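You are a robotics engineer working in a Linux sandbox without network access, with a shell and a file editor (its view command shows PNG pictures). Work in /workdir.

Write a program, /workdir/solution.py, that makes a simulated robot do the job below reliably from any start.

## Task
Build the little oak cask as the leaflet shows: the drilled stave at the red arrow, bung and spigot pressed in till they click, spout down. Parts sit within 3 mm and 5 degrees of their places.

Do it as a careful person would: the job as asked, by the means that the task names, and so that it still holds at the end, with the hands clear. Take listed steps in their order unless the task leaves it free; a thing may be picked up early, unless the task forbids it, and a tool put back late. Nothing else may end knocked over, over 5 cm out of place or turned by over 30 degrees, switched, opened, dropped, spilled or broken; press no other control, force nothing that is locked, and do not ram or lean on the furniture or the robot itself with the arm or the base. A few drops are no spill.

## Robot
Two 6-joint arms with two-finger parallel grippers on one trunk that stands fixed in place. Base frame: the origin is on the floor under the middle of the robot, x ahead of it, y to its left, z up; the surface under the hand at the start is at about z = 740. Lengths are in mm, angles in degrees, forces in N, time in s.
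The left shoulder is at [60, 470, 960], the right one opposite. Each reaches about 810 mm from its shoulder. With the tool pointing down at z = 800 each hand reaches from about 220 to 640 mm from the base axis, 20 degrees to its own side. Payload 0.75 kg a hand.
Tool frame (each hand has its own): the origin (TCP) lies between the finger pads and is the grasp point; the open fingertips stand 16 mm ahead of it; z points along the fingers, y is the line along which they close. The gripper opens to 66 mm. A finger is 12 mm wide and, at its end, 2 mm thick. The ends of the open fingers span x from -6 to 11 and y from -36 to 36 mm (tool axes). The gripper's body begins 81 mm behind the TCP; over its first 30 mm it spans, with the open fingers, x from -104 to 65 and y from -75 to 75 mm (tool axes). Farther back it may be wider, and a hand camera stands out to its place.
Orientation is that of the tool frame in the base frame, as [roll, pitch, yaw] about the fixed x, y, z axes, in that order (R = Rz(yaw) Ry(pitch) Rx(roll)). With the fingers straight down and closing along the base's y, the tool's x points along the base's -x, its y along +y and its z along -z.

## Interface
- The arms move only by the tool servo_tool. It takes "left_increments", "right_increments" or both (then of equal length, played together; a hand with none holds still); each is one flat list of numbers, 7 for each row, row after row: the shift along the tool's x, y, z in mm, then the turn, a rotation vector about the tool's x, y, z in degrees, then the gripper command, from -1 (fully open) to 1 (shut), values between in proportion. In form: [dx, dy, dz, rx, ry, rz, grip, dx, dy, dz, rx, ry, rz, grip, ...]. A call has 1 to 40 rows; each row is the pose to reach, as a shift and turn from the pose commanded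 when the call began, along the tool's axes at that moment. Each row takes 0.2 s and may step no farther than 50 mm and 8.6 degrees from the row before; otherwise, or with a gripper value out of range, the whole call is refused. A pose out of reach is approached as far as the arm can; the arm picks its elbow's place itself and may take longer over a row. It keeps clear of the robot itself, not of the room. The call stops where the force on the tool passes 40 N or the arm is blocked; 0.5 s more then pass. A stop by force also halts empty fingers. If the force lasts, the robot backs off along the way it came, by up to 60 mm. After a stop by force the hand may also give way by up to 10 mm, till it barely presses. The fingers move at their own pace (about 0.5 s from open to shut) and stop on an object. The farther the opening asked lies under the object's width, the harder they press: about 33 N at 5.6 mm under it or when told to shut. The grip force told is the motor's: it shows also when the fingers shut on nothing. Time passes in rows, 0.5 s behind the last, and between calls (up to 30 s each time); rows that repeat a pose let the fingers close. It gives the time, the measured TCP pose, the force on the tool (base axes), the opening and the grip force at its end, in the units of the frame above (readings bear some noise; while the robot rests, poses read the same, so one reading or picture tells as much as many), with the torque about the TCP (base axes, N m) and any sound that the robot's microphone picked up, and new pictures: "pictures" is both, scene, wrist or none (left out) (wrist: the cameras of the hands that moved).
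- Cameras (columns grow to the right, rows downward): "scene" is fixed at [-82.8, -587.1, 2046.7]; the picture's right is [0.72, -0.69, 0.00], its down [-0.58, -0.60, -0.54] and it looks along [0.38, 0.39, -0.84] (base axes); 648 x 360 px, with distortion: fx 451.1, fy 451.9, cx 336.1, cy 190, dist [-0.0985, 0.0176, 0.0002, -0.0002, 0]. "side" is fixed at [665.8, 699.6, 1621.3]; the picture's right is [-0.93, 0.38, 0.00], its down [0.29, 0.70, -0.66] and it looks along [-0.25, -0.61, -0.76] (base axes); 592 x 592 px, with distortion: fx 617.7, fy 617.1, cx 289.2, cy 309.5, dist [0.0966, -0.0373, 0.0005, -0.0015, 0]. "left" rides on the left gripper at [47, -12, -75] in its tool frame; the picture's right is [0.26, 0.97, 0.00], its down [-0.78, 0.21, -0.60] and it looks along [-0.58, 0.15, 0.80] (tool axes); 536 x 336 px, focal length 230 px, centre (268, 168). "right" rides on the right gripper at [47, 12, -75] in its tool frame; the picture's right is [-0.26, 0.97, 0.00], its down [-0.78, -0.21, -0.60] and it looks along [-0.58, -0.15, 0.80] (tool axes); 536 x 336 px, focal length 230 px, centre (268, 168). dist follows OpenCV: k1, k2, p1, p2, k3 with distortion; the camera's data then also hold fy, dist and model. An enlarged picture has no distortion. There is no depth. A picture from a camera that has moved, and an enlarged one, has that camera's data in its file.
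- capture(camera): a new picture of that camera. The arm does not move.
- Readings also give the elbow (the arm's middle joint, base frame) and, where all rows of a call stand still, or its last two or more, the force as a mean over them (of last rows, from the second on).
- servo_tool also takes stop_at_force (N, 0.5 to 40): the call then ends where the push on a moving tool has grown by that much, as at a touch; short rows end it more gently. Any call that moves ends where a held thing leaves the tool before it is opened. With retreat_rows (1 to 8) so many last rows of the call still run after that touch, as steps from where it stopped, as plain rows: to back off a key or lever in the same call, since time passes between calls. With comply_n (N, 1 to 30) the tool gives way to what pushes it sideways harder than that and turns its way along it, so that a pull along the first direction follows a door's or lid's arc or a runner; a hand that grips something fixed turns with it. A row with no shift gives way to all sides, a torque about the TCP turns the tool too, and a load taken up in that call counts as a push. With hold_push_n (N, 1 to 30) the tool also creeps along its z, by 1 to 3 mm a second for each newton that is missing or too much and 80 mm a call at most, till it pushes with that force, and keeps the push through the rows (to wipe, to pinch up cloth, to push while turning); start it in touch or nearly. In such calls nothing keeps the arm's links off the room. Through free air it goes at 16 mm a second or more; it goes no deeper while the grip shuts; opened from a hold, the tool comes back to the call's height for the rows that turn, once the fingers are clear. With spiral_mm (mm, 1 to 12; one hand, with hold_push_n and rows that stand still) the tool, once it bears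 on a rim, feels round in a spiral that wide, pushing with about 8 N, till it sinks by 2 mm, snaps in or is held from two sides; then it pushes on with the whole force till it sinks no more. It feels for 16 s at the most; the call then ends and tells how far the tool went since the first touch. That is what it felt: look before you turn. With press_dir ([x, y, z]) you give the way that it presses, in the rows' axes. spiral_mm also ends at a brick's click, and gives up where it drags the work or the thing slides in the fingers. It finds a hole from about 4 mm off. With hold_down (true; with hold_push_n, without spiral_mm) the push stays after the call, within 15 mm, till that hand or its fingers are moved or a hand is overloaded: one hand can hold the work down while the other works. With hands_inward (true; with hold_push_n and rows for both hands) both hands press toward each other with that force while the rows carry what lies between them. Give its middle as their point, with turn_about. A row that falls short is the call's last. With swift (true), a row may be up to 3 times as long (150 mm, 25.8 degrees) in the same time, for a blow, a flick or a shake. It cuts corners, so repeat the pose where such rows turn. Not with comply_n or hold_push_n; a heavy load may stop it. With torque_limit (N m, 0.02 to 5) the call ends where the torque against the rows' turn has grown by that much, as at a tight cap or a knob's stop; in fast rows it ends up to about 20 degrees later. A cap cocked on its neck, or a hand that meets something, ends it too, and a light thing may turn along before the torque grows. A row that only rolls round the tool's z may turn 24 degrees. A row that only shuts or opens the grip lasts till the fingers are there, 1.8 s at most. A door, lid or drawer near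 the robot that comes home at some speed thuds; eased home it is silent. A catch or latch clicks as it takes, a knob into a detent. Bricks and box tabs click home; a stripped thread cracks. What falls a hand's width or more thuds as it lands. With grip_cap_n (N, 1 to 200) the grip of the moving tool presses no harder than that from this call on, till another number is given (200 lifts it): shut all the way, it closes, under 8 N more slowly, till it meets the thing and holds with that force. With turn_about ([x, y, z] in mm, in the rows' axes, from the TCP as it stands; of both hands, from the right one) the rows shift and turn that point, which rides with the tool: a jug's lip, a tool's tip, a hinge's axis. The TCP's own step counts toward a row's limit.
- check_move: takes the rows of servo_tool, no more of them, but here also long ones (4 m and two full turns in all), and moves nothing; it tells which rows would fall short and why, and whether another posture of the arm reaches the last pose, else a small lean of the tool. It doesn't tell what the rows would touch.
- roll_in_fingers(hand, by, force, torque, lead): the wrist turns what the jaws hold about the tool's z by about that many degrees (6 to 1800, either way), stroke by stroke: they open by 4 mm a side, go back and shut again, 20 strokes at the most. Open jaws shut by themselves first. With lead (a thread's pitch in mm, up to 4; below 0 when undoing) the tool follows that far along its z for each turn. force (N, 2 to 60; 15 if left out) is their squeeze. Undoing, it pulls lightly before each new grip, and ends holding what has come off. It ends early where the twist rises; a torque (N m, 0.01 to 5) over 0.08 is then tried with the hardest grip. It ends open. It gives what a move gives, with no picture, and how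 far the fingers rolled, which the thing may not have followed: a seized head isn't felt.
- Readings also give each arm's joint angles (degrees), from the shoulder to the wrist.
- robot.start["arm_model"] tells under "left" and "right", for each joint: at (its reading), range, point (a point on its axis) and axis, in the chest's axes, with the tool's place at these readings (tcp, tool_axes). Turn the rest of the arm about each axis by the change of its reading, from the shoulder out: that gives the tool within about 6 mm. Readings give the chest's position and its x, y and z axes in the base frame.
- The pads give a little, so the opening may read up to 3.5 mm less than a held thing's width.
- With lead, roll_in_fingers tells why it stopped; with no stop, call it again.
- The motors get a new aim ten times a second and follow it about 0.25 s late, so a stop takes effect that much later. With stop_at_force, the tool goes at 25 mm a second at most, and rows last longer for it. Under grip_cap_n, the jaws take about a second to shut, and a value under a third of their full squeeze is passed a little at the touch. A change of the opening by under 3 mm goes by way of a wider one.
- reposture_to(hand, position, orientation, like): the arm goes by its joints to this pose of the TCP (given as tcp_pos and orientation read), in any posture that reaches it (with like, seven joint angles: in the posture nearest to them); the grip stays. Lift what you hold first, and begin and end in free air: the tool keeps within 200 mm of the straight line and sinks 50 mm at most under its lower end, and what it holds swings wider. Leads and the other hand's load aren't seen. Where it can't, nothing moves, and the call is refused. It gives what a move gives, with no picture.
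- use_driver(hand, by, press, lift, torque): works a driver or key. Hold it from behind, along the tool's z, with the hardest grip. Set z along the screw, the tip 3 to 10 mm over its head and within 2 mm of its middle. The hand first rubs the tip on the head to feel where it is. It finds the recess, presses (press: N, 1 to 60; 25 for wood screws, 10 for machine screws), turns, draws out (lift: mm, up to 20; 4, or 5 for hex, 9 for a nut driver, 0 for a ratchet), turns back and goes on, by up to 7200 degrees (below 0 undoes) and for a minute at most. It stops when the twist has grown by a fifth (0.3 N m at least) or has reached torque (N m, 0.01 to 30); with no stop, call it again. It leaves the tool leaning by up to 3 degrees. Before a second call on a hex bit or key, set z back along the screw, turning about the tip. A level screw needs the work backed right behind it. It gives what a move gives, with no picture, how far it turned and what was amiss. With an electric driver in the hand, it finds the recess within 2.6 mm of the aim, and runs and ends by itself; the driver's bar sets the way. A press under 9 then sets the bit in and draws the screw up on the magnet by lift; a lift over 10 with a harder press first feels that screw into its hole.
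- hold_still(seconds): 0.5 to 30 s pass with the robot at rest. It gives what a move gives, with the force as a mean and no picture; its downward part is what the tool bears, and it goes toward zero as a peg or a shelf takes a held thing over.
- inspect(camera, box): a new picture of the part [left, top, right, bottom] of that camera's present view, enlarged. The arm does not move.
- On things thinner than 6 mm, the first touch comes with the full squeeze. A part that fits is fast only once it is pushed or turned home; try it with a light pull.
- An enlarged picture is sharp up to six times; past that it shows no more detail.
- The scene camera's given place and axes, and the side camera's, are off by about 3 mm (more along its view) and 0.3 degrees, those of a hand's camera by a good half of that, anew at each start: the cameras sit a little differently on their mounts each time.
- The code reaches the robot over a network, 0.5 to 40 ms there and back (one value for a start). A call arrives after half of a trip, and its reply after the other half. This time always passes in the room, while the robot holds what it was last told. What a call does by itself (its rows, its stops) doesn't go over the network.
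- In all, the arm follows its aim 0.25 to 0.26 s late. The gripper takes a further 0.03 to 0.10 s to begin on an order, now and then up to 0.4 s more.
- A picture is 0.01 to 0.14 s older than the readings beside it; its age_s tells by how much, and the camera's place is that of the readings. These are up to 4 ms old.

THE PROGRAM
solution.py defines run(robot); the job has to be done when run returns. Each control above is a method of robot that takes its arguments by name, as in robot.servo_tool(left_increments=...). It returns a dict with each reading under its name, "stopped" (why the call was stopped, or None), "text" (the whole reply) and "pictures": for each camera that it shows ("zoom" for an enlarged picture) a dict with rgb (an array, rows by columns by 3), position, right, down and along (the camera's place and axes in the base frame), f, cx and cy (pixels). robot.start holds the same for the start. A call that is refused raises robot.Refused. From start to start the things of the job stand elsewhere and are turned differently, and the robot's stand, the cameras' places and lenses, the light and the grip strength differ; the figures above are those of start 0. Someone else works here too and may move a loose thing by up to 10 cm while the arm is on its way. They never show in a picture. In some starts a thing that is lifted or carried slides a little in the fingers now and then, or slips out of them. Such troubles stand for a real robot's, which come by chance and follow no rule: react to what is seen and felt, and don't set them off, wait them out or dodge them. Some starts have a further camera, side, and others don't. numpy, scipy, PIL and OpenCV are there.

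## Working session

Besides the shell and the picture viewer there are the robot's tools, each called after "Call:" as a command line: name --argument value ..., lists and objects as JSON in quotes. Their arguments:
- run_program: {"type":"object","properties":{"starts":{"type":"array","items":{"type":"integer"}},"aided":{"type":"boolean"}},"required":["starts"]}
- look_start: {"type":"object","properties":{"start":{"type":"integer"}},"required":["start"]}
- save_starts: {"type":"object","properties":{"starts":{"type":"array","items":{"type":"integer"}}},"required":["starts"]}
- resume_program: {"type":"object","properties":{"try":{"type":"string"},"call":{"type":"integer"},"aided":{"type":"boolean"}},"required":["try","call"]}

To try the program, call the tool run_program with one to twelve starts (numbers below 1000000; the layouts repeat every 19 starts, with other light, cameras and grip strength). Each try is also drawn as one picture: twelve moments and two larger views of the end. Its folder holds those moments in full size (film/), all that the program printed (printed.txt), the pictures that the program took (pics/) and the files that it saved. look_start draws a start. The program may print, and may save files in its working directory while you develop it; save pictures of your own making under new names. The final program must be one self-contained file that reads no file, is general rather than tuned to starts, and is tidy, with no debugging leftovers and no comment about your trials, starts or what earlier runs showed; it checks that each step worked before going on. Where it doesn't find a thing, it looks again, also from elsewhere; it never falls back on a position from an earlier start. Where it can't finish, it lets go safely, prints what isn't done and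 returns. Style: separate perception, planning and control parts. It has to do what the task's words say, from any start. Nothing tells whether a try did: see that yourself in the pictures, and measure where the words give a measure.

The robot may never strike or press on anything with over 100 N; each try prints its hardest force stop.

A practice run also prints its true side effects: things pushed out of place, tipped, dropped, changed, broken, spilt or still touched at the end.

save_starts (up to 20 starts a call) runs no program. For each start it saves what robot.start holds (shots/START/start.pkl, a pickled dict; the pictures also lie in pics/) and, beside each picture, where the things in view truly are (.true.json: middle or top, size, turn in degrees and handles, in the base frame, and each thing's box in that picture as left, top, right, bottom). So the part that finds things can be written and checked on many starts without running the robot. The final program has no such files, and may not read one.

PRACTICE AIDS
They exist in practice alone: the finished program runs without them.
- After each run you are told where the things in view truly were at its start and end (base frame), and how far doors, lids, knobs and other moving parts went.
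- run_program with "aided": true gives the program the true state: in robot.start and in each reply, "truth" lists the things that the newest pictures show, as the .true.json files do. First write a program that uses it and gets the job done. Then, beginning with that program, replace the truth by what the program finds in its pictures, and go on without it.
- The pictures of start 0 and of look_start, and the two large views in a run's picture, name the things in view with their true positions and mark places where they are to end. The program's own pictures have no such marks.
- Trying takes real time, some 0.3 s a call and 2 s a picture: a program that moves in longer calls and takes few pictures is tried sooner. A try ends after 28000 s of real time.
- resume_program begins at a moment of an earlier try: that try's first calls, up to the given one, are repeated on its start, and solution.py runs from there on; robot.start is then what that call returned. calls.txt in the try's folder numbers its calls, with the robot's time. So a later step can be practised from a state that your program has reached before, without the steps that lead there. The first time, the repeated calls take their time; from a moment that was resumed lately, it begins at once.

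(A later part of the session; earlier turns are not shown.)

```bash
cd /workdir; cat src/g1_plan.py src/g2_grips.py
```

```text
# ======================================================================================
# Planning: clearances, routes and viewpoints.
# ======================================================================================

FAR = 25.0
TRAVEL_CLEARANCE, ARM_MARGIN = 14.0, 15.0
JOINT_COST = np.array([1, 1, 1, 0.5, 0.6, 0.35])
REST = {"left": np.array([-15.0, -30, 105, 0, 85, 0]), "right": np.array([15.0, -30, 105, 0, 85, 0])}
SHOWING = {"left": np.array([-42.0, -3, 103, 0, 58, 0]), "right": np.array([42.0, -3, 103, 0, 58, 0])}


def clearance(shape, poses, obstacles, far=FAR):
    """For each pose of a shape, its least distance from the obstacles, up to far."""
    least = np.full(len(poses), far)
    middles = apply(poses, shape.centre)
    for obstacle in obstacles:
        margin = obstacle.margin
        near = np.flatnonzero(norm(middles - obstacle.centre) - margin < shape.radius + obstacle.shape.radius + far)
        if not len(near):
            continue
        relative = inv(obstacle.pose) @ poses[near]
        for piece in shape.bulk:
            centres = apply(relative, piece.centre)
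            for solid in obstacle.shape.bulk:
                close = (solid.distance(centres) - margin < piece.radius + least[near]) & (least[near] > -6 - margin)
                if close.any():
                    found = solid.distance(apply(relative[close], piece.skin)).min(1) - margin
                    least[near[close]] = np.minimum(least[near[close]], found)
    return least


def hand_clearance(tools, opening, obstacles):
    """The room around a hand at each pose; its body has to keep farther off than its fingers."""
    fingers = [clearance(FINGERS[side], tools @ pose(np.multiply.outer(side * opening / 2, Y)), obstacles)
               for side in (1, -1)]
    return np.min([*fingers, clearance(PALM, tools, obstacles, FAR + 6) - 6], 0)


class Planner:
    def __init__(self, world):
        self.world = world
        self.random = np.random.default_rng(1)
        self.unseen_height = STAVE_HEIGHT

    def room(self, without=()):
        """The floor, and then everything else that is in nobody's hand."""
        kit = self.world.kit
        return [Body("floor", FLOOR, kit.pose), Body("fixtures", FIXTURES, kit.pose), Body("walls", WALLS, kit.pose),
                *[thing for thing in self.world.things if thing.holder is None and thing not in (kit, *without)]]

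    def other_arm(self, hand):
        """The other arm and what that holds."""
        return [body.grown(ARM_MARGIN) for body in self.world.arm(OTHER[hand])] + self.world.held_by(OTHER[hand])

    def surroundings(self, hand):
        return self.room() + self.other_arm(hand)

    def forearms(self, hand, joints):
        return arm_bodies(hand, *self.world.reach(hand, joints), 0)[3].pose

    def arm_clearance(self, hand, joints, obstacles, opening=None, laden=True):
        """The room around the arm and what it holds, in each of these postures."""
        world = self.world
        opening = world.opening[hand] if opening is None else opening
        tools = world.reach(hand, joints)[0]
        gaps = [hand_clearance(tools, opening, obstacles + [STAND]),
                clearance(LIMB, self.forearms(hand, joints), obstacles, FAR + 10) - 10]
        gaps += [clearance(thing.shape, tools @ inv(world.tool(hand)) @ thing.pose, obstacles + [STAND])
                 for thing in world.held_by(hand) if laden]
        return np.min(gaps, 0)

    def headroom(self, hand, joints):
        """How far the hand and what it holds stay above the height that unseen things may reach."""
        world = self.world
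        bodies = hand_bodies(hand, world.tool(hand), FULL_OPENING) + world.held_by(hand)
        corners = np.vstack([apply(inv(world.tool(hand)) @ body.pose, body.shape.corners) for body in bodies])
        return apply(world.reach(hand, joints)[0], corners)[..., 2].min(-1) - world.kit.pose[2, 3] - self.unseen_height

    def line(self, hand, tools):
        """Postures that lead the tool straight through these poses, or None if there are none."""
        steps = []
        for a, b in zip([self.world.tool(hand), *tools], tools):
            mm, degrees = gap(a, b)
            count = int(max(mm / 12, degrees / 4)) + 1
            steps += list(nudged(a, np.outer(np.arange(1, count + 1) / count, twist_between(a, b))))
        joints = np.vstack([self.world.joints[hand], self.world.posture(hand, np.array(steps))])
        smooth = np.abs(np.diff(joints, axis=0)).max() < 25
        return joints[1:] if smooth and room_to_move(joints[1:]).min() > -4 else None

    def route(self, hand, goal, opening=None):
        """Postures that lead to the goal clear of everything, or None."""
        start, obstacles = self.world.joints[hand], self.surroundings(hand)
        ends = np.array([start, goal])
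        tight = np.minimum(self.arm_clearance(hand, ends, obstacles, opening), TRAVEL_CLEARANCE) - 1.5
        end_tools, low = self.world.reach(hand, ends)[0], self.headroom(hand, ends) - 6

        def passable(a, b):
            steps = np.linspace(a, b, int(np.abs((b - a) * JOINT_COST).sum() / 2.5) + 3)
            away = norm(self.world.reach(hand, steps)[0][:, None, :3, 3] - end_tools[:, :3, 3])
            away = np.maximum(away - 15, 0)
            return ((self.headroom(hand, steps) >= np.minimum((low + away / 3).min(1), 0)).all()
                    and (self.arm_clearance(hand, steps, obstacles, opening)
                         >= np.minimum((tight + away / 5).min(1), TRAVEL_CLEARANCE)).all())

        if passable(start, goal):
            return ends[1:]
        backed = [pose(up * Z) @ tool @ pose(-back * Z) for tool in end_tools
                  for up, back in ((0, 50), (50, 0), (120, 0), (50, 70), (200, 0), (120, 120))]
        between = start + self.random.random((40, 1)) * (goal - start)
        between += self.random.normal([0, -18, 0, 0, 0, 0], [12, 14, 18, 20, 20, 25], (40, 6))
        stops = np.vstack([self.world.posture(hand, np.array(backed)), between, REST[hand]])
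        stops = np.clip(stops, JOINT_LOW, JOINT_HIGH)
        stops = np.vstack([ends, stops[self.arm_clearance(hand, stops, obstacles, opening) >= tight.min()]])
        costs, known = norm((stops[:, None] - stops) * JOINT_COST) + 5, set()
        costs[0, 1] = costs[1, 0] = np.inf
        for _ in range(150):
            before = dijkstra(costs, indices=1, return_predecessors=True)[1]
            if before[0] < 0:
                break
            way = [0]
            while way[-1] != 1:
                way.append(before[way[-1]])
            for a, b in zip(way, way[1:]):
                if (a, b) not in known and not passable(stops[a], stops[b]):
                    costs[a, b] = costs[b, a] = np.inf
                    break
                known.add((a, b))
            else:
                return stops[way[1:]]
        return None

    def viewpoint(self, hand, points, known, scenery, obstacles, distances, elevations, opening=FULL_OPENING):
        """The posture from which the hand's camera adds most to what is known of the points.

        known holds each point's information matrix. Returns (posture, gain) or None.
        """
        world, count = self.world, 3500
        weight = 1 / np.trace(known, axis1=1, axis2=2)
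        targets = points[self.random.choice(len(points), count, p=weight / weight.sum())]
        steep = np.radians(self.random.uniform(*elevations, count))[:, None]
        looks = heading(self.random.uniform(-180, 180, count)) * np.cos(steep) - Z * np.sin(steep)
        eyes = targets - looks * self.random.uniform(*distances, count)[:, None]
        in_picture = np.c_[self.random.uniform([-0.3, -0.5], [0.5, -0.05], (count, 2)), np.ones(count)]
        cameras = frame(eyes, looks, self.random.normal(size=(count, 3))) @ inv(frame(0 * Z, in_picture, Y))
        joints = world.posture(hand, cameras @ inv(world.mount(hand)))
        usable = np.flatnonzero((room_to_move(joints) > 5) & (np.abs(joints[:, 3]) < 115))
        usable = usable[self.headroom(hand, joints[usable]) > 0][:300]
        joints, cameras = joints[usable], cameras[usable]
        local = apply(inv(cameras), points)
        seen = (np.abs(local[..., :2]) < local[..., 2:] * [1.05, 0.66]).all(-1)
        own = hand_bodies(hand, inv(world.mount(hand)), opening)[1:]
        own += [Body(hand, thing.shape, inv(world.camera(hand)) @ thing.pose) for thing in world.held_by(hand)]
        seen[seen] = ~hidden_by(own, np.zeros(3), local[seen], 2.0)
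        eyes, spots = np.broadcast_arrays(cameras[:, None, :3, 3], points)
        seen[seen] = ~hidden_by(scenery, eyes[seen], spots[seen])
        gains = (np.linalg.slogdet(known + bearing_information(eyes, spots) * seen[..., None, None])[1]
                 - np.linalg.slogdet(known)[1]).mean(1)
        effort = norm((joints - world.joints[hand]) * JOINT_COST)
        order = np.argsort(-gains * (1 - effort / 900))
        for batch in np.array_split(order, 8):
            if len(batch):
                free = batch[self.arm_clearance(hand, joints[batch], obstacles, opening) >= FAR]
                if len(free):
                    return joints[free[0]], gains[free[0]]
        return None


def bearing_information(eyes, points):
    """What a look from each eye tells of each point's place, in units of a look from 300 mm."""
    rays = points - eyes
    across = np.eye(3) - unit(rays)[..., None] * unit(rays)[..., None, :]
    return across * (300 / np.maximum(norm(rays), 150))[..., None, None] ** 2


# ======================================================================================
# Planning: how each part can be gripped, and the chain of grips from where it lies to its seat.
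# ======================================================================================

TIP = 16.0
STAND_OFF = 60.0
JOINT_MARGIN = 3.0
HAND_OVER_COST = 2.0
HOOP_BITE = 9.5
SLACKS = (0, 1.5, 3)


@dataclass
class Grip:
    """The tool's pose in a part's frame, the width between the pads, and how unwelcome it is."""
    pose: np.ndarray
    width: float
    cost: float = 0.0
    hand: str = None
    family: int = -1
    opening: float = FULL_OPENING
    way_out: np.ndarray = None


def grips_about(contact, closing, width, depths=(10,), cost=0.0):
    """Grips from all sides that close along one line; depth is how far the fingertips pass it."""
    square = frame(contact, Z if abs(closing @ Z) < 0.9 else X, closing)
    return [Grip(square @ turn(side * Y) @ turn(flip * Z) @ pose([-PAD[0], 0, depth - TIP]), width,
                 cost + 0.12 * (max(depths) - depth))
            for side in range(0, 360, 15) for flip in (0, 180) for depth in depths]


def stave_radius(height):
    radii, _, tops = np.array(STAVE_STEPS).T
    return radii[np.searchsorted(tops, height)]


def stave_grips():
    """Grips across a stave's thickness and across its width; near its top, also with a pad flat on a bevel."""
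    grips = []
    for height in (30, 58, 86, 110, 135, 142):
        radius = stave_radius(height)
        outside, corner = radius - SLOT_RADIUS, radius * heading(17.4) - SLOT_RADIUS * X
        grips += grips_about([(outside + STAVE_INSIDE) / 2, 0, height], X, outside - STAVE_INSIDE,
                             cost=0.3 * (height > 140))
        grips += grips_about([corner[0], 0, height], Y, 2 * corner[1], (7,), 0.2 + 0.4 * (height > 140))
        for side in (1, -1) * (height > 130):
            grips += grips_about([-3.6, 1.1 * side, height], heading(90 - 17.4 * side), 31.3, (9,), 1 + 0.4 * (height > 140))
    return grips


def slanted_stave_grips(edgewise, count=50000):
    """The poses, widths, spans and costs of grips that are shallow or askew, across the width or the thickness.

    Across the width, the pads have to reach over the stave's outer corners, or they squeeze it out.
    """
    random = np.random.default_rng(3)
    height, inset, side = random.uniform([4, -1, 0], [146, 1, 360], (count, 3)).T
    limits = np.array([[42], [30], [4]] if edgewise else [[25], [55], [6]])
    skew, roll, aside = limits * random.uniform(-1, 1, (3, count)) * random.random((3, count)) ** 0.7
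    corner, edge = (stave_radius(height)[:, None] * heading(17.4) - SLOT_RADIUS * X).T[:2]
    if edgewise:
        axis, middle, half = 0, np.c_[corner - 2 + 6 * inset, aside], edge
        spans = 2 * half / np.cos(np.radians(skew)) + 0.3 * np.abs(skew)
        costs = (skew / 16) ** 2 + (roll / 20) ** 2
    else:
        half = (corner + 2.5 - STAVE_INSIDE) / 2
        axis, middle = 1, np.c_[STAVE_INSIDE + half + aside, 15 * inset]
        spans = 2 * half + 0.3 * (np.abs(skew) + np.abs(roll))
        costs = (skew / 16) ** 2 + (roll / 28) ** 2
    poses = pose(np.c_[middle, height], spin(2, 90 * axis) @ spin(0, skew) @ spin(2, roll) @ spin(1, side)
                 @ spin(2, 180 * random.integers(2, size=count))) @ pose([-4, 0, 5 - TIP])
    pads = np.array([apply(poses @ pose(np.outer(way * half, Y)), box(-1, 8.8, 0, 0, -5, 15.5))[..., axis]
                     for way in (1, -1)])
    if edgewise:
        lacking = 4 - np.minimum(pads.max(2) - corner, corner - pads.min(2)).min(0)
    else:
        lacking = 8 - (np.minimum(pads.max(2), 14.2) - np.maximum(pads.min(2), -14.2)).min(0) / 2
    costs += (0.4 + 0.3 * np.maximum(lacking, 0) + 0.4 * np.maximum(lacking - 3, 0) + np.abs(aside) / 8
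              + 0.05 * np.maximum(np.abs(height - 75) - 58, 0))
    return [column[lacking < (7 if edgewise else 5)] for column in (poses, 2 * half, spans, costs)]


class Kind:
    """What is common to parts of one sort: their shape, their grips and how they come to rest."""

    def __init__(self, shape, grips, rests=(), spin_step=360):
        self.shape, self._grips = shape, grips
        self.spins = turn(np.outer(np.arange(0, 360, spin_step), Z))
        self.rests = np.array([turn(way * Z) @ turn(rest) for rest in rests
                               for way in range(0, 360, 360 if spin_step < 360 and not np.any(rest % 180) else 20)])

    @cached_property
    def grips(self):
        """Those grips in which only the pads touch the part, numbered by family."""
        tools = np.array([grip.pose for grip in self._grips])
        widths = np.array([grip.width for grip in self._grips])
        part = [Body("", Shape(blocks=[solid.corners for solid in self.shape.solids]), np.eye(4))]
        fits = hand_clearance(tools, widths + 5, part) > 0.5
        return [replace(grip, family=k) for k, grip in enumerate(itertools.compress(self._grips, fits))]

    def all_grips(self):
        return [replace(grip, pose=spin @ grip.pose) for spin in self.spins for grip in self.grips]

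    @cached_property
    def first_grips(self):
        """The poses, widths, spans, costs and families of all grips by which the part may be taken up."""
        table = [np.array(column) for column in zip(*[(grip.pose, grip.width, grip.width, grip.cost, grip.family)
                                                      for grip in self.all_grips()])]
< truncated lines 286-463 >
                          for k, cost, opening, way_out in zip(batch, *self._open_hand(
                              hand, tools[batch], spans[batch], thing, obstacles, (18, 12, 7))) if np.isfinite(cost)]
                if len(found) > 30:
                    break
            ways += found
        return ways

    def placings(self, hand, thing, grips, seat, slack=0.0, most=120):
        """For each grip, the best way in which this hand can seat the part with it, or None.

        slack is how much of the usual margins may be given up.
        """
        spins = KINDS[thing.name].spins
        held = (spins[:, None] @ np.array([grip.pose for grip in grips])).reshape(-1, 4, 4)
        widths, costs = np.tile([(grip.width, grip.cost) for grip in grips], (len(spins), 1)).T
        obstacles = [body.grown(-slack) for body in self.planner.room([thing])] + [STAND]
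        coming = [seat.at(seat.engage + 3) @ held, seat.at(seat.engage + 3, 1) @ held,
                  seat.at(seat.engage + 20, 1) @ held]
        costs = (costs + norm(held[:, :3, 3] - seat.tip) / 250
                 + self.strain_at(hand, *coming, seat.at(seat.shorts[-1]) @ held, slack=slack))
        by_grip = costs.reshape(len(spins), -1)
        by_grip[by_grip > np.sort(by_grip, 0)[:5][-1]] = np.inf
        for tools in coming:
            live = np.flatnonzero(np.isfinite(costs))
            room = hand_clearance(tools[live], widths[live], obstacles)
            costs[live] += np.where(room < 3, np.inf, 0.08 * np.maximum(6 - room, 0))
        best = [None] * len(grips)
        for rank, short in enumerate(seat.shorts):
            live = [k for k in np.argsort(costs) if np.isfinite(costs[k]) and not best[k % len(grips)]][:most]
            found = self._open_hand(hand, seat.at(short) @ held[live], widths[live],
                                    Body("", thing.shape, seat.at(short)), obstacles, (12, 7), slack) if live else ()
            for k, cost, opening, way_out in zip(live, *found):
                cost, j = cost + costs[k] + 0.5 * rank, k % len(grips)
                if cost < (best[j].cost if best[j] else np.inf):
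                    best[j] = Placing(cost, spins[k // len(grips)], short, opening, way_out)
        return best

    def ways_to_seat(self, thing, seat):
        """The grips, one of each family, from which a hand can seat the part; if need be, with slimmer margins."""
        grips = KINDS[thing.name].grips
        for slack in SLACKS:
            ways = [replace(grip, hand=hand, cost=placing.cost) for hand in HANDS
                    for grip, placing in zip(grips, self.placings(hand, thing, grips, seat, slack)) if placing]
            if len(ways) > 1:
                break
        return ways

    def _meeting_strain(self, shape, grip):
        tools = self.meetings @ pose(-shape.centre) @ grip.pose
        joints = backward(grip.hand, tools) - self.world.state[self.world.arm_slots[grip.hand]][OFFSET]
        return strain(joints) + np.where(room_to_move(joints) > 8, 0, np.inf)

    @staticmethod
    def _room_between(giver, takers):
        """How far each taker's hand stays from the giver's, as the one comes and the other leaves."""
        tools, openings = np.array([grip.pose for grip in takers]), np.array([grip.width + 16 for grip in takers])
        return np.min([hand_clearance(tools @ pose(-b * Z), openings,
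                                      hand_bodies("", giver.pose @ pose(-a * Z), giver.width + 14))
                       for a, b in ((0, 0), (0, 30), (30, 0))], 0)

    def meeting(self, thing, giver, taker, strains):
        """The pose at which the part can pass from one grip to the other, or None."""
        planner, world = self.planner, self.world
        x, y, z = world.on_kit(self.meetings)[:, :3, 3].T
        costs = strains + z / 140 + np.maximum(TABLE_EDGE + 120 - x, 0) / 50 + np.maximum(120 - np.hypot(x, y), 0) / 80
        parts = self.meetings[[k for k in np.argsort(costs)[:30] if np.isfinite(costs[k])]] @ pose(-thing.shape.centre)
        obstacles = planner.room([thing])
        for grip, back in itertools.product((giver, taker), (0, STAND_OFF)):
            if len(parts):
                joints = world.posture(grip.hand, parts @ grip.pose @ pose(-back * Z))
                parts = parts[(room_to_move(joints) > JOINT_MARGIN) & (clearance(thing.shape, parts, obstacles) > 24)
                              & (planner.arm_clearance(grip.hand, joints, obstacles, FULL_OPENING, False) > 20)]
        for part in parts:
            giving = arm_bodies(giver.hand, *world.reach(giver.hand, world.posture(giver.hand, part @ giver.pose)), 40)
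            taking = world.posture(taker.hand, part @ taker.pose @ pose(np.outer([0, -STAND_OFF], Z)))
            if (planner.arm_clearance(taker.hand, taking, giving[3:], FULL_OPENING, False).min() > 20
                    and clearance(LIMB, planner.forearms(taker.hand, taking), giving).min() > 24):
                return part
        return None

    def _passes(self, thing, givers, takers):
        """Yield (cost, giver, taker, strains) for the pairs of grips that may meet."""
        reach = {}

        def strains_of(grip):
            if id(grip) not in reach:
                reach[id(grip)] = self._meeting_strain(thing.shape, grip)
            return reach[id(grip)]

        for giver in givers:
            others = [taker for taker in takers if taker.hand != giver.hand]
            for taker, room in zip(others, self._room_between(giver, others) if others else ()):
                if room > 12:
                    strains = strains_of(giver) + strains_of(taker)
                    count = np.isfinite(strains).sum()
                    if count:
                        yield HAND_OVER_COST + 0.08 * (FAR - room) + 1 / count + strains.min(), giver, taker, strains

    def chain(self, thing, firsts, lasts):
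        """The cheapest row of grips from one of the firsts to a family of the lasts.

        Returns (cost, first grip, the grip that takes over from it or None, where they meet) or None.
        """
        kind, last_cost = KINDS[thing.name], {(grip.hand, grip.family): grip.cost for grip in lasts}
        direct = [(grip.cost + last_cost[grip.hand, grip.family], grip, None, None)
                  for grip in firsts if (grip.hand, grip.family) in last_cost]
        best = min(direct, key=lambda plan: plan[0], default=None)
        if not firsts or not lasts or (best and best[0] < 2.5 + min(g.cost for g in firsts) + min(last_cost.values())):
            return best
        for most in (10, 30):
            takers = [replace(grip, pose=spin @ grip.pose) for grip in varied(lasts, most) for spin in kind.spins[::3]]
            found = self._best_pass(thing, varied(firsts, most), takers)
            if found or best:
                return min(filter(None, (best, found)), key=lambda plan: plan[0])
        return self._best_pass(thing, varied(firsts, 10), self._middles(thing, takers))

    def _middles(self, thing, lasts):
        """Some firm grips, each with the cost of going on from it to one of the lasts; a high one if it can't."""
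        firm = [replace(grip, hand=hand) for hand in HANDS for grip in KINDS[thing.name].all_grips() if grip.cost < 0.25]
        middles = [firm[k] for k in self.planner.random.permutation(len(firm))[:140]]
        onward = {id(grip): 12.0 for grip in middles}
        for cost, last, middle, strains in self._passes(thing, varied(lasts, 12), middles):
            if np.isfinite(strains).sum() > 3:
                onward[id(middle)] = min(onward[id(middle)], cost + last.cost)
        return [replace(grip, cost=grip.cost + onward[id(grip)]) for grip in middles]

    def _best_pass(self, thing, givers, takers):
        plans = [(giver.cost + cost + taker.cost, giver, taker, strains)
                 for cost, giver, taker, strains in self._passes(thing, givers, takers)]
        for cost, giver, taker, strains in sorted(plans, key=lambda plan: plan[0])[:25]:
            part = self.meeting(thing, giver, taker, strains)
            if part is not None:
                return cost, giver, taker, part
        return None


def varied(grips, most):
    """The cheapest grips of each hand, leaving out those much like a cheaper one."""
    chosen = []
    for hand in HANDS:
        own = [grip for grip in grips if grip.hand == hand]
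        if own:
            places = apply(np.array([grip.pose for grip in own]), np.array([0 * X, -50 * Z, 30 * X])).reshape(-1, 9)
            chosen += [own[k] for k in distinct(places, -np.array([grip.cost for grip in own]), 24, most)]
    return chosen


# ======================================================================================
# Planning: pressing on a part, dragging it, and laying it down.
# ======================================================================================

@dataclass
class Touch:
    """Shut fingertips that meet a point of a part and then go on by a shift, all in the part's frame."""
    cost: float
    hand: str
    pose: np.ndarray
    point: np.ndarray
    shift: np.ndarray


def pressing_points(thing, seat):
    """Where a part that hangs short of its seat is pressed."""
    if thing.name in HOOPS or thing.name == "lid":
        radius, height = (thing.shape.corners[:, 0].max() - 0.5, thing.shape.corners[:, 2].max())
        rim = circle(44, 7.3, 36) if thing.name == "lid" else circle(radius, height, 36)
        return apply(thing.pose, rim[np.argsort(-apply(thing.pose, rim)[:, 2])[:7]])
    ends = {"stick": 120 * Z, "bung": 14.1 * Z, "spigot": -39.1 * X}
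    return apply(thing.pose, np.array([ends.get(seat.name, [-2.5, 0, STAVE_HEIGHT])]))


class TouchPlanner:
    def __init__(self, grips):
        self.grips, self.planner, self.world, self.random = grips, grips.planner, grips.world, grips.planner.random

    def touch(self, thing, points, way, shifts=None, worth=0.0, count=4000):
        """The best way to press along way on one of these points, each with its shift and its worth; or None."""
        shifts = np.zeros_like(points) if shifts is None else shifts
        which = self.random.integers(len(points), size=count)
        tools = frame(0 * Z, way + 0.75 * self.random.normal(size=(count, 3)), self.random.normal(size=(count, 3)))
        corners = apply(tools, FINGERTIPS)
        foremost = np.exp(corners @ way - (corners @ way).max(1, keepdims=True))
        tools = pose(points[which] - (corners * foremost[..., None]).sum(1) / foremost.sum(1, keepdims=True)) @ tools
        slant = angle(tools[:, :3, 2], way)
        costs = np.where(slant < 62, slant / 40, np.inf) - np.broadcast_to(worth, len(points))[which]
        stages = [pose(-4 * way) @ tools, pose(shifts[which]) @ tools, pose(-14 * way) @ tools,
                  pose(-14 * way) @ tools @ pose(-STAND_OFF * Z)]
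        obstacles, found = self.planner.room([thing]) + [STAND], []
        for hand in HANDS:
            own = costs + self.grips.strain_at(hand, *stages)
            for batch in cheapest_first(own, 100, 800):
                room = np.min([hand_clearance(stage[batch], 0, obstacles) + 1.5 for stage in stages]
                              + [hand_clearance(stage[batch], 0, [thing]) + 2 for stage in stages[::2]], 0)
                room[clearance(LIMB, self.planner.forearms(hand, self.world.posture(hand, tools[batch])), obstacles) < 12] = 0
                found += [(own[k] + 0.3 * max(4 - free, 0), hand, k) for k, free in zip(batch, room) if free > 1]
                if sum(other == hand for _, other, _ in found) > 10:
                    break
        if not found:
            return None
        cost, hand, k = min(found)
        back = inv(thing.pose)
        return Touch(cost, hand, back @ tools[k], apply(back, points[which[k]]), back[:3, :3] @ shifts[which[k]])

    def drag(self, thing, count=400):
        """A touch that draws a part out of a tight spot or nearer to an arm; or None."""
        shape, obstacles = thing.shape, self.planner.room([thing])[1:]
        skin = apply(thing.pose, np.vstack([solid.skin for solid in shape.bulk[:1]]))
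        axis = thing.pose[:3, 2]
        along = (skin - thing.centre) @ axis
        stations = self.random.uniform(-0.8, 0.8, count) * along.max()
        heights = np.exp((skin[:, 2] - skin[:, 2].max()) / 3) * (np.abs(along - stations[:, None]) < 12) + 1e-30
        points = heights @ skin / heights.sum(1, keepdims=True)
        shifts = heading(self.random.uniform(0, 360, count)) * self.random.uniform(12, 50, (count, 1))
        ends = pose(shifts + 4 * Z) @ thing.pose
        start = clearance(shape, pose(4 * Z) @ thing.pose[None], obstacles)[0]
        halfway, room = (clearance(shape, poses, obstacles) for poses in (pose(4 * Z + shifts / 2) @ thing.pose, ends))
        reach = np.min([norm((apply(ends, shape.centre) - shoulder)[:, :2]) for shoulder in SHOULDER.values()], 0)
        worth = np.minimum(room, 14) / 6 - np.maximum(reach - 560, 0) / 25 - np.abs(stations) / 70
        on_table = apply(self.world.on_kit(ends), shape.centre)[:, 0] > TABLE_EDGE + 40
        usable = on_table & (np.minimum(halfway, room) > min(start, 0) - 3)
        if not usable.any() or abs(axis[2]) > 0.9 and shape in (STAVE, TAP_STAVE, STICK):
            return None
        worth = worth + 0.3 * self.random.normal(size=count)
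        return self.touch(thing, points[usable], -Z, shifts[usable], worth[usable], 12000)

    def resting_place(self, thing, count=20000):
        """A tool pose at which the held part hangs low over a free spot of the mat or the table; or None."""
        hand, world = thing.holder, self.world
        side = 1 if hand == "left" else -1
        spots = self.random.uniform([-150, 130], [40, 500], (count, 2)) * [1, side]
        in_hand = inv(world.tool(hand)) @ thing.pose
        parts = pose(np.c_[spots, floor_heights(spots)], Rotation.random(count, self.random).as_matrix())
        parts = world.kit.pose @ parts @ pose(-thing.shape.centre)
        bodies = [Body("", thing.shape, in_hand), *hand_bodies(hand, np.eye(4), world.opening[hand] + 12)]
        corners = np.vstack([apply(body.pose, body.shape.corners[::len(body.shape.corners) // 48 + 1]) for body in bodies])
        floors = apply(parts, thing.shape.centre)[:, 2]
        lifts = floors - apply(parts @ inv(in_hand), corners)[..., 2].min(1) + 5
        tools = pose(np.outer(lifts, Z)) @ parts @ inv(in_hand)
        costs = lifts / 8 + 10 * (parts[:, 2, 2] < 0) * (thing.name == "lid") + self.grips.strain_at(hand, tools, pose(50 * Z) @ tools)
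        obstacles = self.planner.room()
        for batch in cheapest_first(costs, 100, 1500):
            joints = world.posture(hand, tools[batch])
            free = ((self.planner.arm_clearance(hand, joints, obstacles[1:], FULL_OPENING) > 12)
                    & (self.planner.arm_clearance(hand, joints, obstacles[:1]) > -3))
            if free.any():
                return tools[batch[free][0]]
        return None
```

```bash
cd /workdir; sed -n 108,295p src/g2_grips.py
```

```text
    def first_grips(self):
        """The poses, widths, spans, costs and families of all grips by which the part may be taken up."""
        table = [np.array(column) for column in zip(*[(grip.pose, grip.width, grip.width, grip.cost, grip.family)
                                                      for grip in self.all_grips()])]
        if self.shape in (STAVE, TAP_STAVE):
            for slanted in map(slanted_stave_grips, (True, False)):
                table = map(np.concatenate, zip(table, (*slanted, np.full(len(slanted[0]), -1))))
        return list(table)


def hoop_kind(shape):
    """A hoop's wall is pinched from above; the fingers may lean along it, and reach a little way under the rim."""
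    radius, _, height = shape.corners.max(0)
    grips = [grip for grip in grips_about([radius - 1, 0, height], X, 2.1) if grip.pose[2, 2] < -0.4]
    for grip in grips:
        _, along, up = apply(grip.pose, FINGERS[1].solids[0].skin).T
        along = along[up < up.min() + HOOP_BITE]
        bulge = np.ptp(along) ** 2 / (8 * radius)
        grip.pose = pose([-bulge / 2, -(along.min() + along.max()) / 2, height - HOOP_BITE - up.min()]) @ grip.pose
        grip.width, grip.cost = grip.width + bulge, 0.3 * bulge
    return Kind(shape, grips, [0 * X], 15)


KINDS = {
    "stick": Kind(STICK, [grip for height in (60, 85, 108) for grip in grips_about(height * Z, Y, 17.2, (7,))
                          if height > 100 or abs(grip.pose[2, 2]) < 0.8], [90 * X], 30),
    "tap stave": Kind(TAP_STAVE, stave_grips()),
    "stave": Kind(STAVE, stave_grips()),
    **{name: hoop_kind(shape) for name, shape in HOOPS.items()},
    "lid": Kind(LID, grips_about(17.5 * Z, Y, 40, (8, 5)), [0 * X, 180 * X], 30),
    "bung": Kind(BUNG, grips_about(8 * Z, Y, 27.8, (8, 5)), [0 * X, 68 * X, 180 * X], 30),
    "spigot": Kind(SPIGOT, grips_about([-21, 0, 2], Y, 15.2, (6, 3)) + grips_about([-15, 0, 7.1], Z, 29.5, (5, 2), 1),
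                   [0 * X, 90 * X, -90 * X]),
}


@dataclass(eq=False)
class Seat:
    """Where a part belongs: its pose on the kit, or on the part of another seat, and how it gets there.

    It enters along way, with tip first, for a length of engage; before that it comes from aside.
    It may be let go short of the seat by any of shorts, and may get caught at any of perches.
    A part with play has to be centred by sight. thing is the part that has been let go here.
    """
    name: str
    kit: Thing
    goal: np.ndarray
    way: np.ndarray
    tip: np.ndarray
    engage: float
    shorts: tuple = (0,)
    perches: tuple = (0, 5)
    aside: np.ndarray = field(default_factory=lambda: 0 * X)
    on: object = None
    has_play: bool = False
    needs_click: bool = False
    has_clicked: bool = False
    thing: Thing = None

    @property
    def host(self):
        return self.on.thing if self.on else self.kit

    @property
    def is_filled(self):
        return self.thing is not None and self.thing.seated

    @property
    def inward(self):
        """The way in, in the base frame."""
        return self.at(0)[:3, :3] @ self.way

    def at(self, height, aside=0.0):
        return self.host.pose @ self.goal @ pose(aside * self.aside - height * self.way)

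    def miss(self, at):
        """How far the tip of a part at this pose is from its place: short of it, and off its line; and its slant."""
        relative = inv(self.at(0)) @ at
        offset = apply(relative, self.tip) - self.tip
        is_round = len(KINDS[self.name].spins) > 1
        return (-offset @ self.way, norm(np.cross(offset, self.way)),
                angle(relative[:3, 2], Z) if is_round else norm(rotvec(relative)))

    def is_home(self, at, leeway=0.0):
        limits = (2.2 + leeway, 4, 2.4 + leeway) if self.name in HOOPS else (1.6 + leeway, 2.8, 3.5)
        return np.all(np.array(self.miss(at)) < limits)


@dataclass
class Placing:
    """A way to seat a held part: how it is spun, where it is let go and how the hand leaves."""
    cost: float
    spin: np.ndarray
    short: float
    opening: float
    way_out: np.ndarray


def strain(joints, slack=0.0):
    """A cost for postures near the joints' ends; infinite for those that can't be."""
    room = room_to_move(joints)
    costs = 0.06 * np.maximum(14 - room, 0) + 0.25 * np.maximum(7 - room, 0)
    return np.where(room > JOINT_MARGIN - 1.5 * slack, costs, np.inf)


def cheapest_first(costs, size, most):
    """The indices of the finite costs, in batches."""
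    order = np.argsort(costs)[:min(np.isfinite(costs).sum(), most)]
    return [order[k:k + size] for k in range(0, len(order), size)]


class GripPlanner:
    def __init__(self, planner):
        self.planner, self.world = planner, planner.world
        random = np.random.default_rng(2)
        self.meetings = pose(random.uniform([310, -170, 880], [520, 170, 1080], (2000, 3)),
                             Rotation.random(2000, random).as_matrix())

    def strain_at(self, hand, *tool_poses, slack=0.0):
        """The worst strain over several stacks of tool poses; later stacks are tried where needed."""
        worst = np.where(room_to_move(backward(hand, tool_poses[0])) > -6 - slack, 0, np.inf)
        for tools in tool_poses:
            live = np.flatnonzero(np.isfinite(worst))
            if len(live):
                worst[live] = np.maximum(worst[live], strain(self.world.posture(hand, tools[live]), slack))
        return worst

    def _open_hand(self, hand, tools, widths, thing, obstacles, margins, slack=0.0):
        """For a hand that comes to or leaves these poses: the cost, its opening and its way out."""
        best = np.full(len(tools), np.inf), np.zeros(len(tools)), np.zeros((len(tools), 3))
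        floor, firm = obstacles[:1], obstacles[1:]
        back, when_shut = -tools[:, :3, 2], hand_clearance(tools, widths, firm[:1])
        for margin in margins:
            openings = np.minimum(widths + margin, FULL_OPENING)
            inside = hand_clearance(tools, openings, floor) + 3
            inside = np.minimum(np.where(inside < 2, 0, inside), when_shut)
            for bodies, leeway in ((firm, 0), ([thing], 2)):
                live = np.flatnonzero(inside > 0.8)
                inside[live] = np.minimum(inside[live], hand_clearance(tools[live], openings[live], bodies) + leeway)
            for ways in (back, unit(back + 2 * Z)):
                cost, room = np.full(len(tools), 0.08 * (margins[0] - margin) + 0.1 * (ways is not back)), inside.copy()
                for distance in (8, 20, 38, STAND_OFF):
                    live = np.flatnonzero((room > 0.8) & (cost + 0.3 * np.maximum(4 - room, 0) < best[0]))
                    moved = pose(distance * ways[live]) @ tools[live]
                    room[live] = np.min([room[live], hand_clearance(moved, openings[live], firm) - distance / 20,
                                         hand_clearance(moved, openings[live], [thing]) + 2], 0)
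                cost[live] += self.strain_at(hand, moved, slack=slack)
                cost += np.where(room > 0.8, 0.3 * np.maximum(4 - room, 0), np.inf)
                better = cost < best[0]
                for kept, new in zip(best, (cost, openings, ways)):
                    kept[better] = new[better]
        live = np.flatnonzero(np.isfinite(best[0]))
        if len(live):
            forearms = self.planner.forearms(hand, self.world.posture(hand, tools[live]))
            best[0][live[clearance(LIMB, forearms, obstacles) < 12]] = np.inf
        return best

    def is_pinned(self, thing):
        """Whether another part lies on this one."""
        others = [other for other in self.world.things if other.name in KINDS and other is not thing]
        room = clearance(thing.shape, pose(np.outer([0, 8, 16, 28, 45], Z)) @ thing.pose, others)
        return room[1:].min() < min(room[0], 0) - 2.5

    def stands_in_a_hole(self, thing):
        return clearance(thing.shape, thing.pose[None], self.planner.room()[1:2])[0] < -4 and thing.pose[2, 2] > 0.98

    def ways_to_take(self, thing, lasts, shunned=(), most=2400):
        """Grips for a part where it lies, above all those that are among the lasts as well."""
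        poses, widths, spans, costs, families = KINDS[thing.name].first_grips
        tools, ways = thing.pose @ poses, []
        obstacles = self.planner.room([thing]) + [STAND]
        if self.stands_in_a_hole(thing):
            costs = np.where(families < 0, np.inf, costs)
        for place in shunned:
            costs = costs + 1.5 * (norm(apply(tools, -30 * Z) - apply(place, -30 * Z)) < 20)
        for hand in HANDS:
            own, live = np.full(len(tools), np.inf), np.flatnonzero(tools[:, 2, 2] < 0.3)
            own[live] = costs[live] + self.strain_at(hand, tools[live], pose(30 * Z) @ tools[live])
            onward = np.where(np.isin(families, [grip.family for grip in lasts if grip.hand == hand]), 0, HAND_OVER_COST)
            found = []
            for batch in cheapest_first(own + onward, 150, most):
                found += [Grip(poses[k], widths[k], own[k] + cost, hand, families[k], opening, way_out)
                          for k, cost, opening, way_out in zip(batch, *self._open_hand(
                              hand, tools[batch], spans[batch], thing, obstacles, (18, 12, 7))) if np.isfinite(cost)]
                if len(found) > 30:
                    break
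            ways += found
        return ways
```

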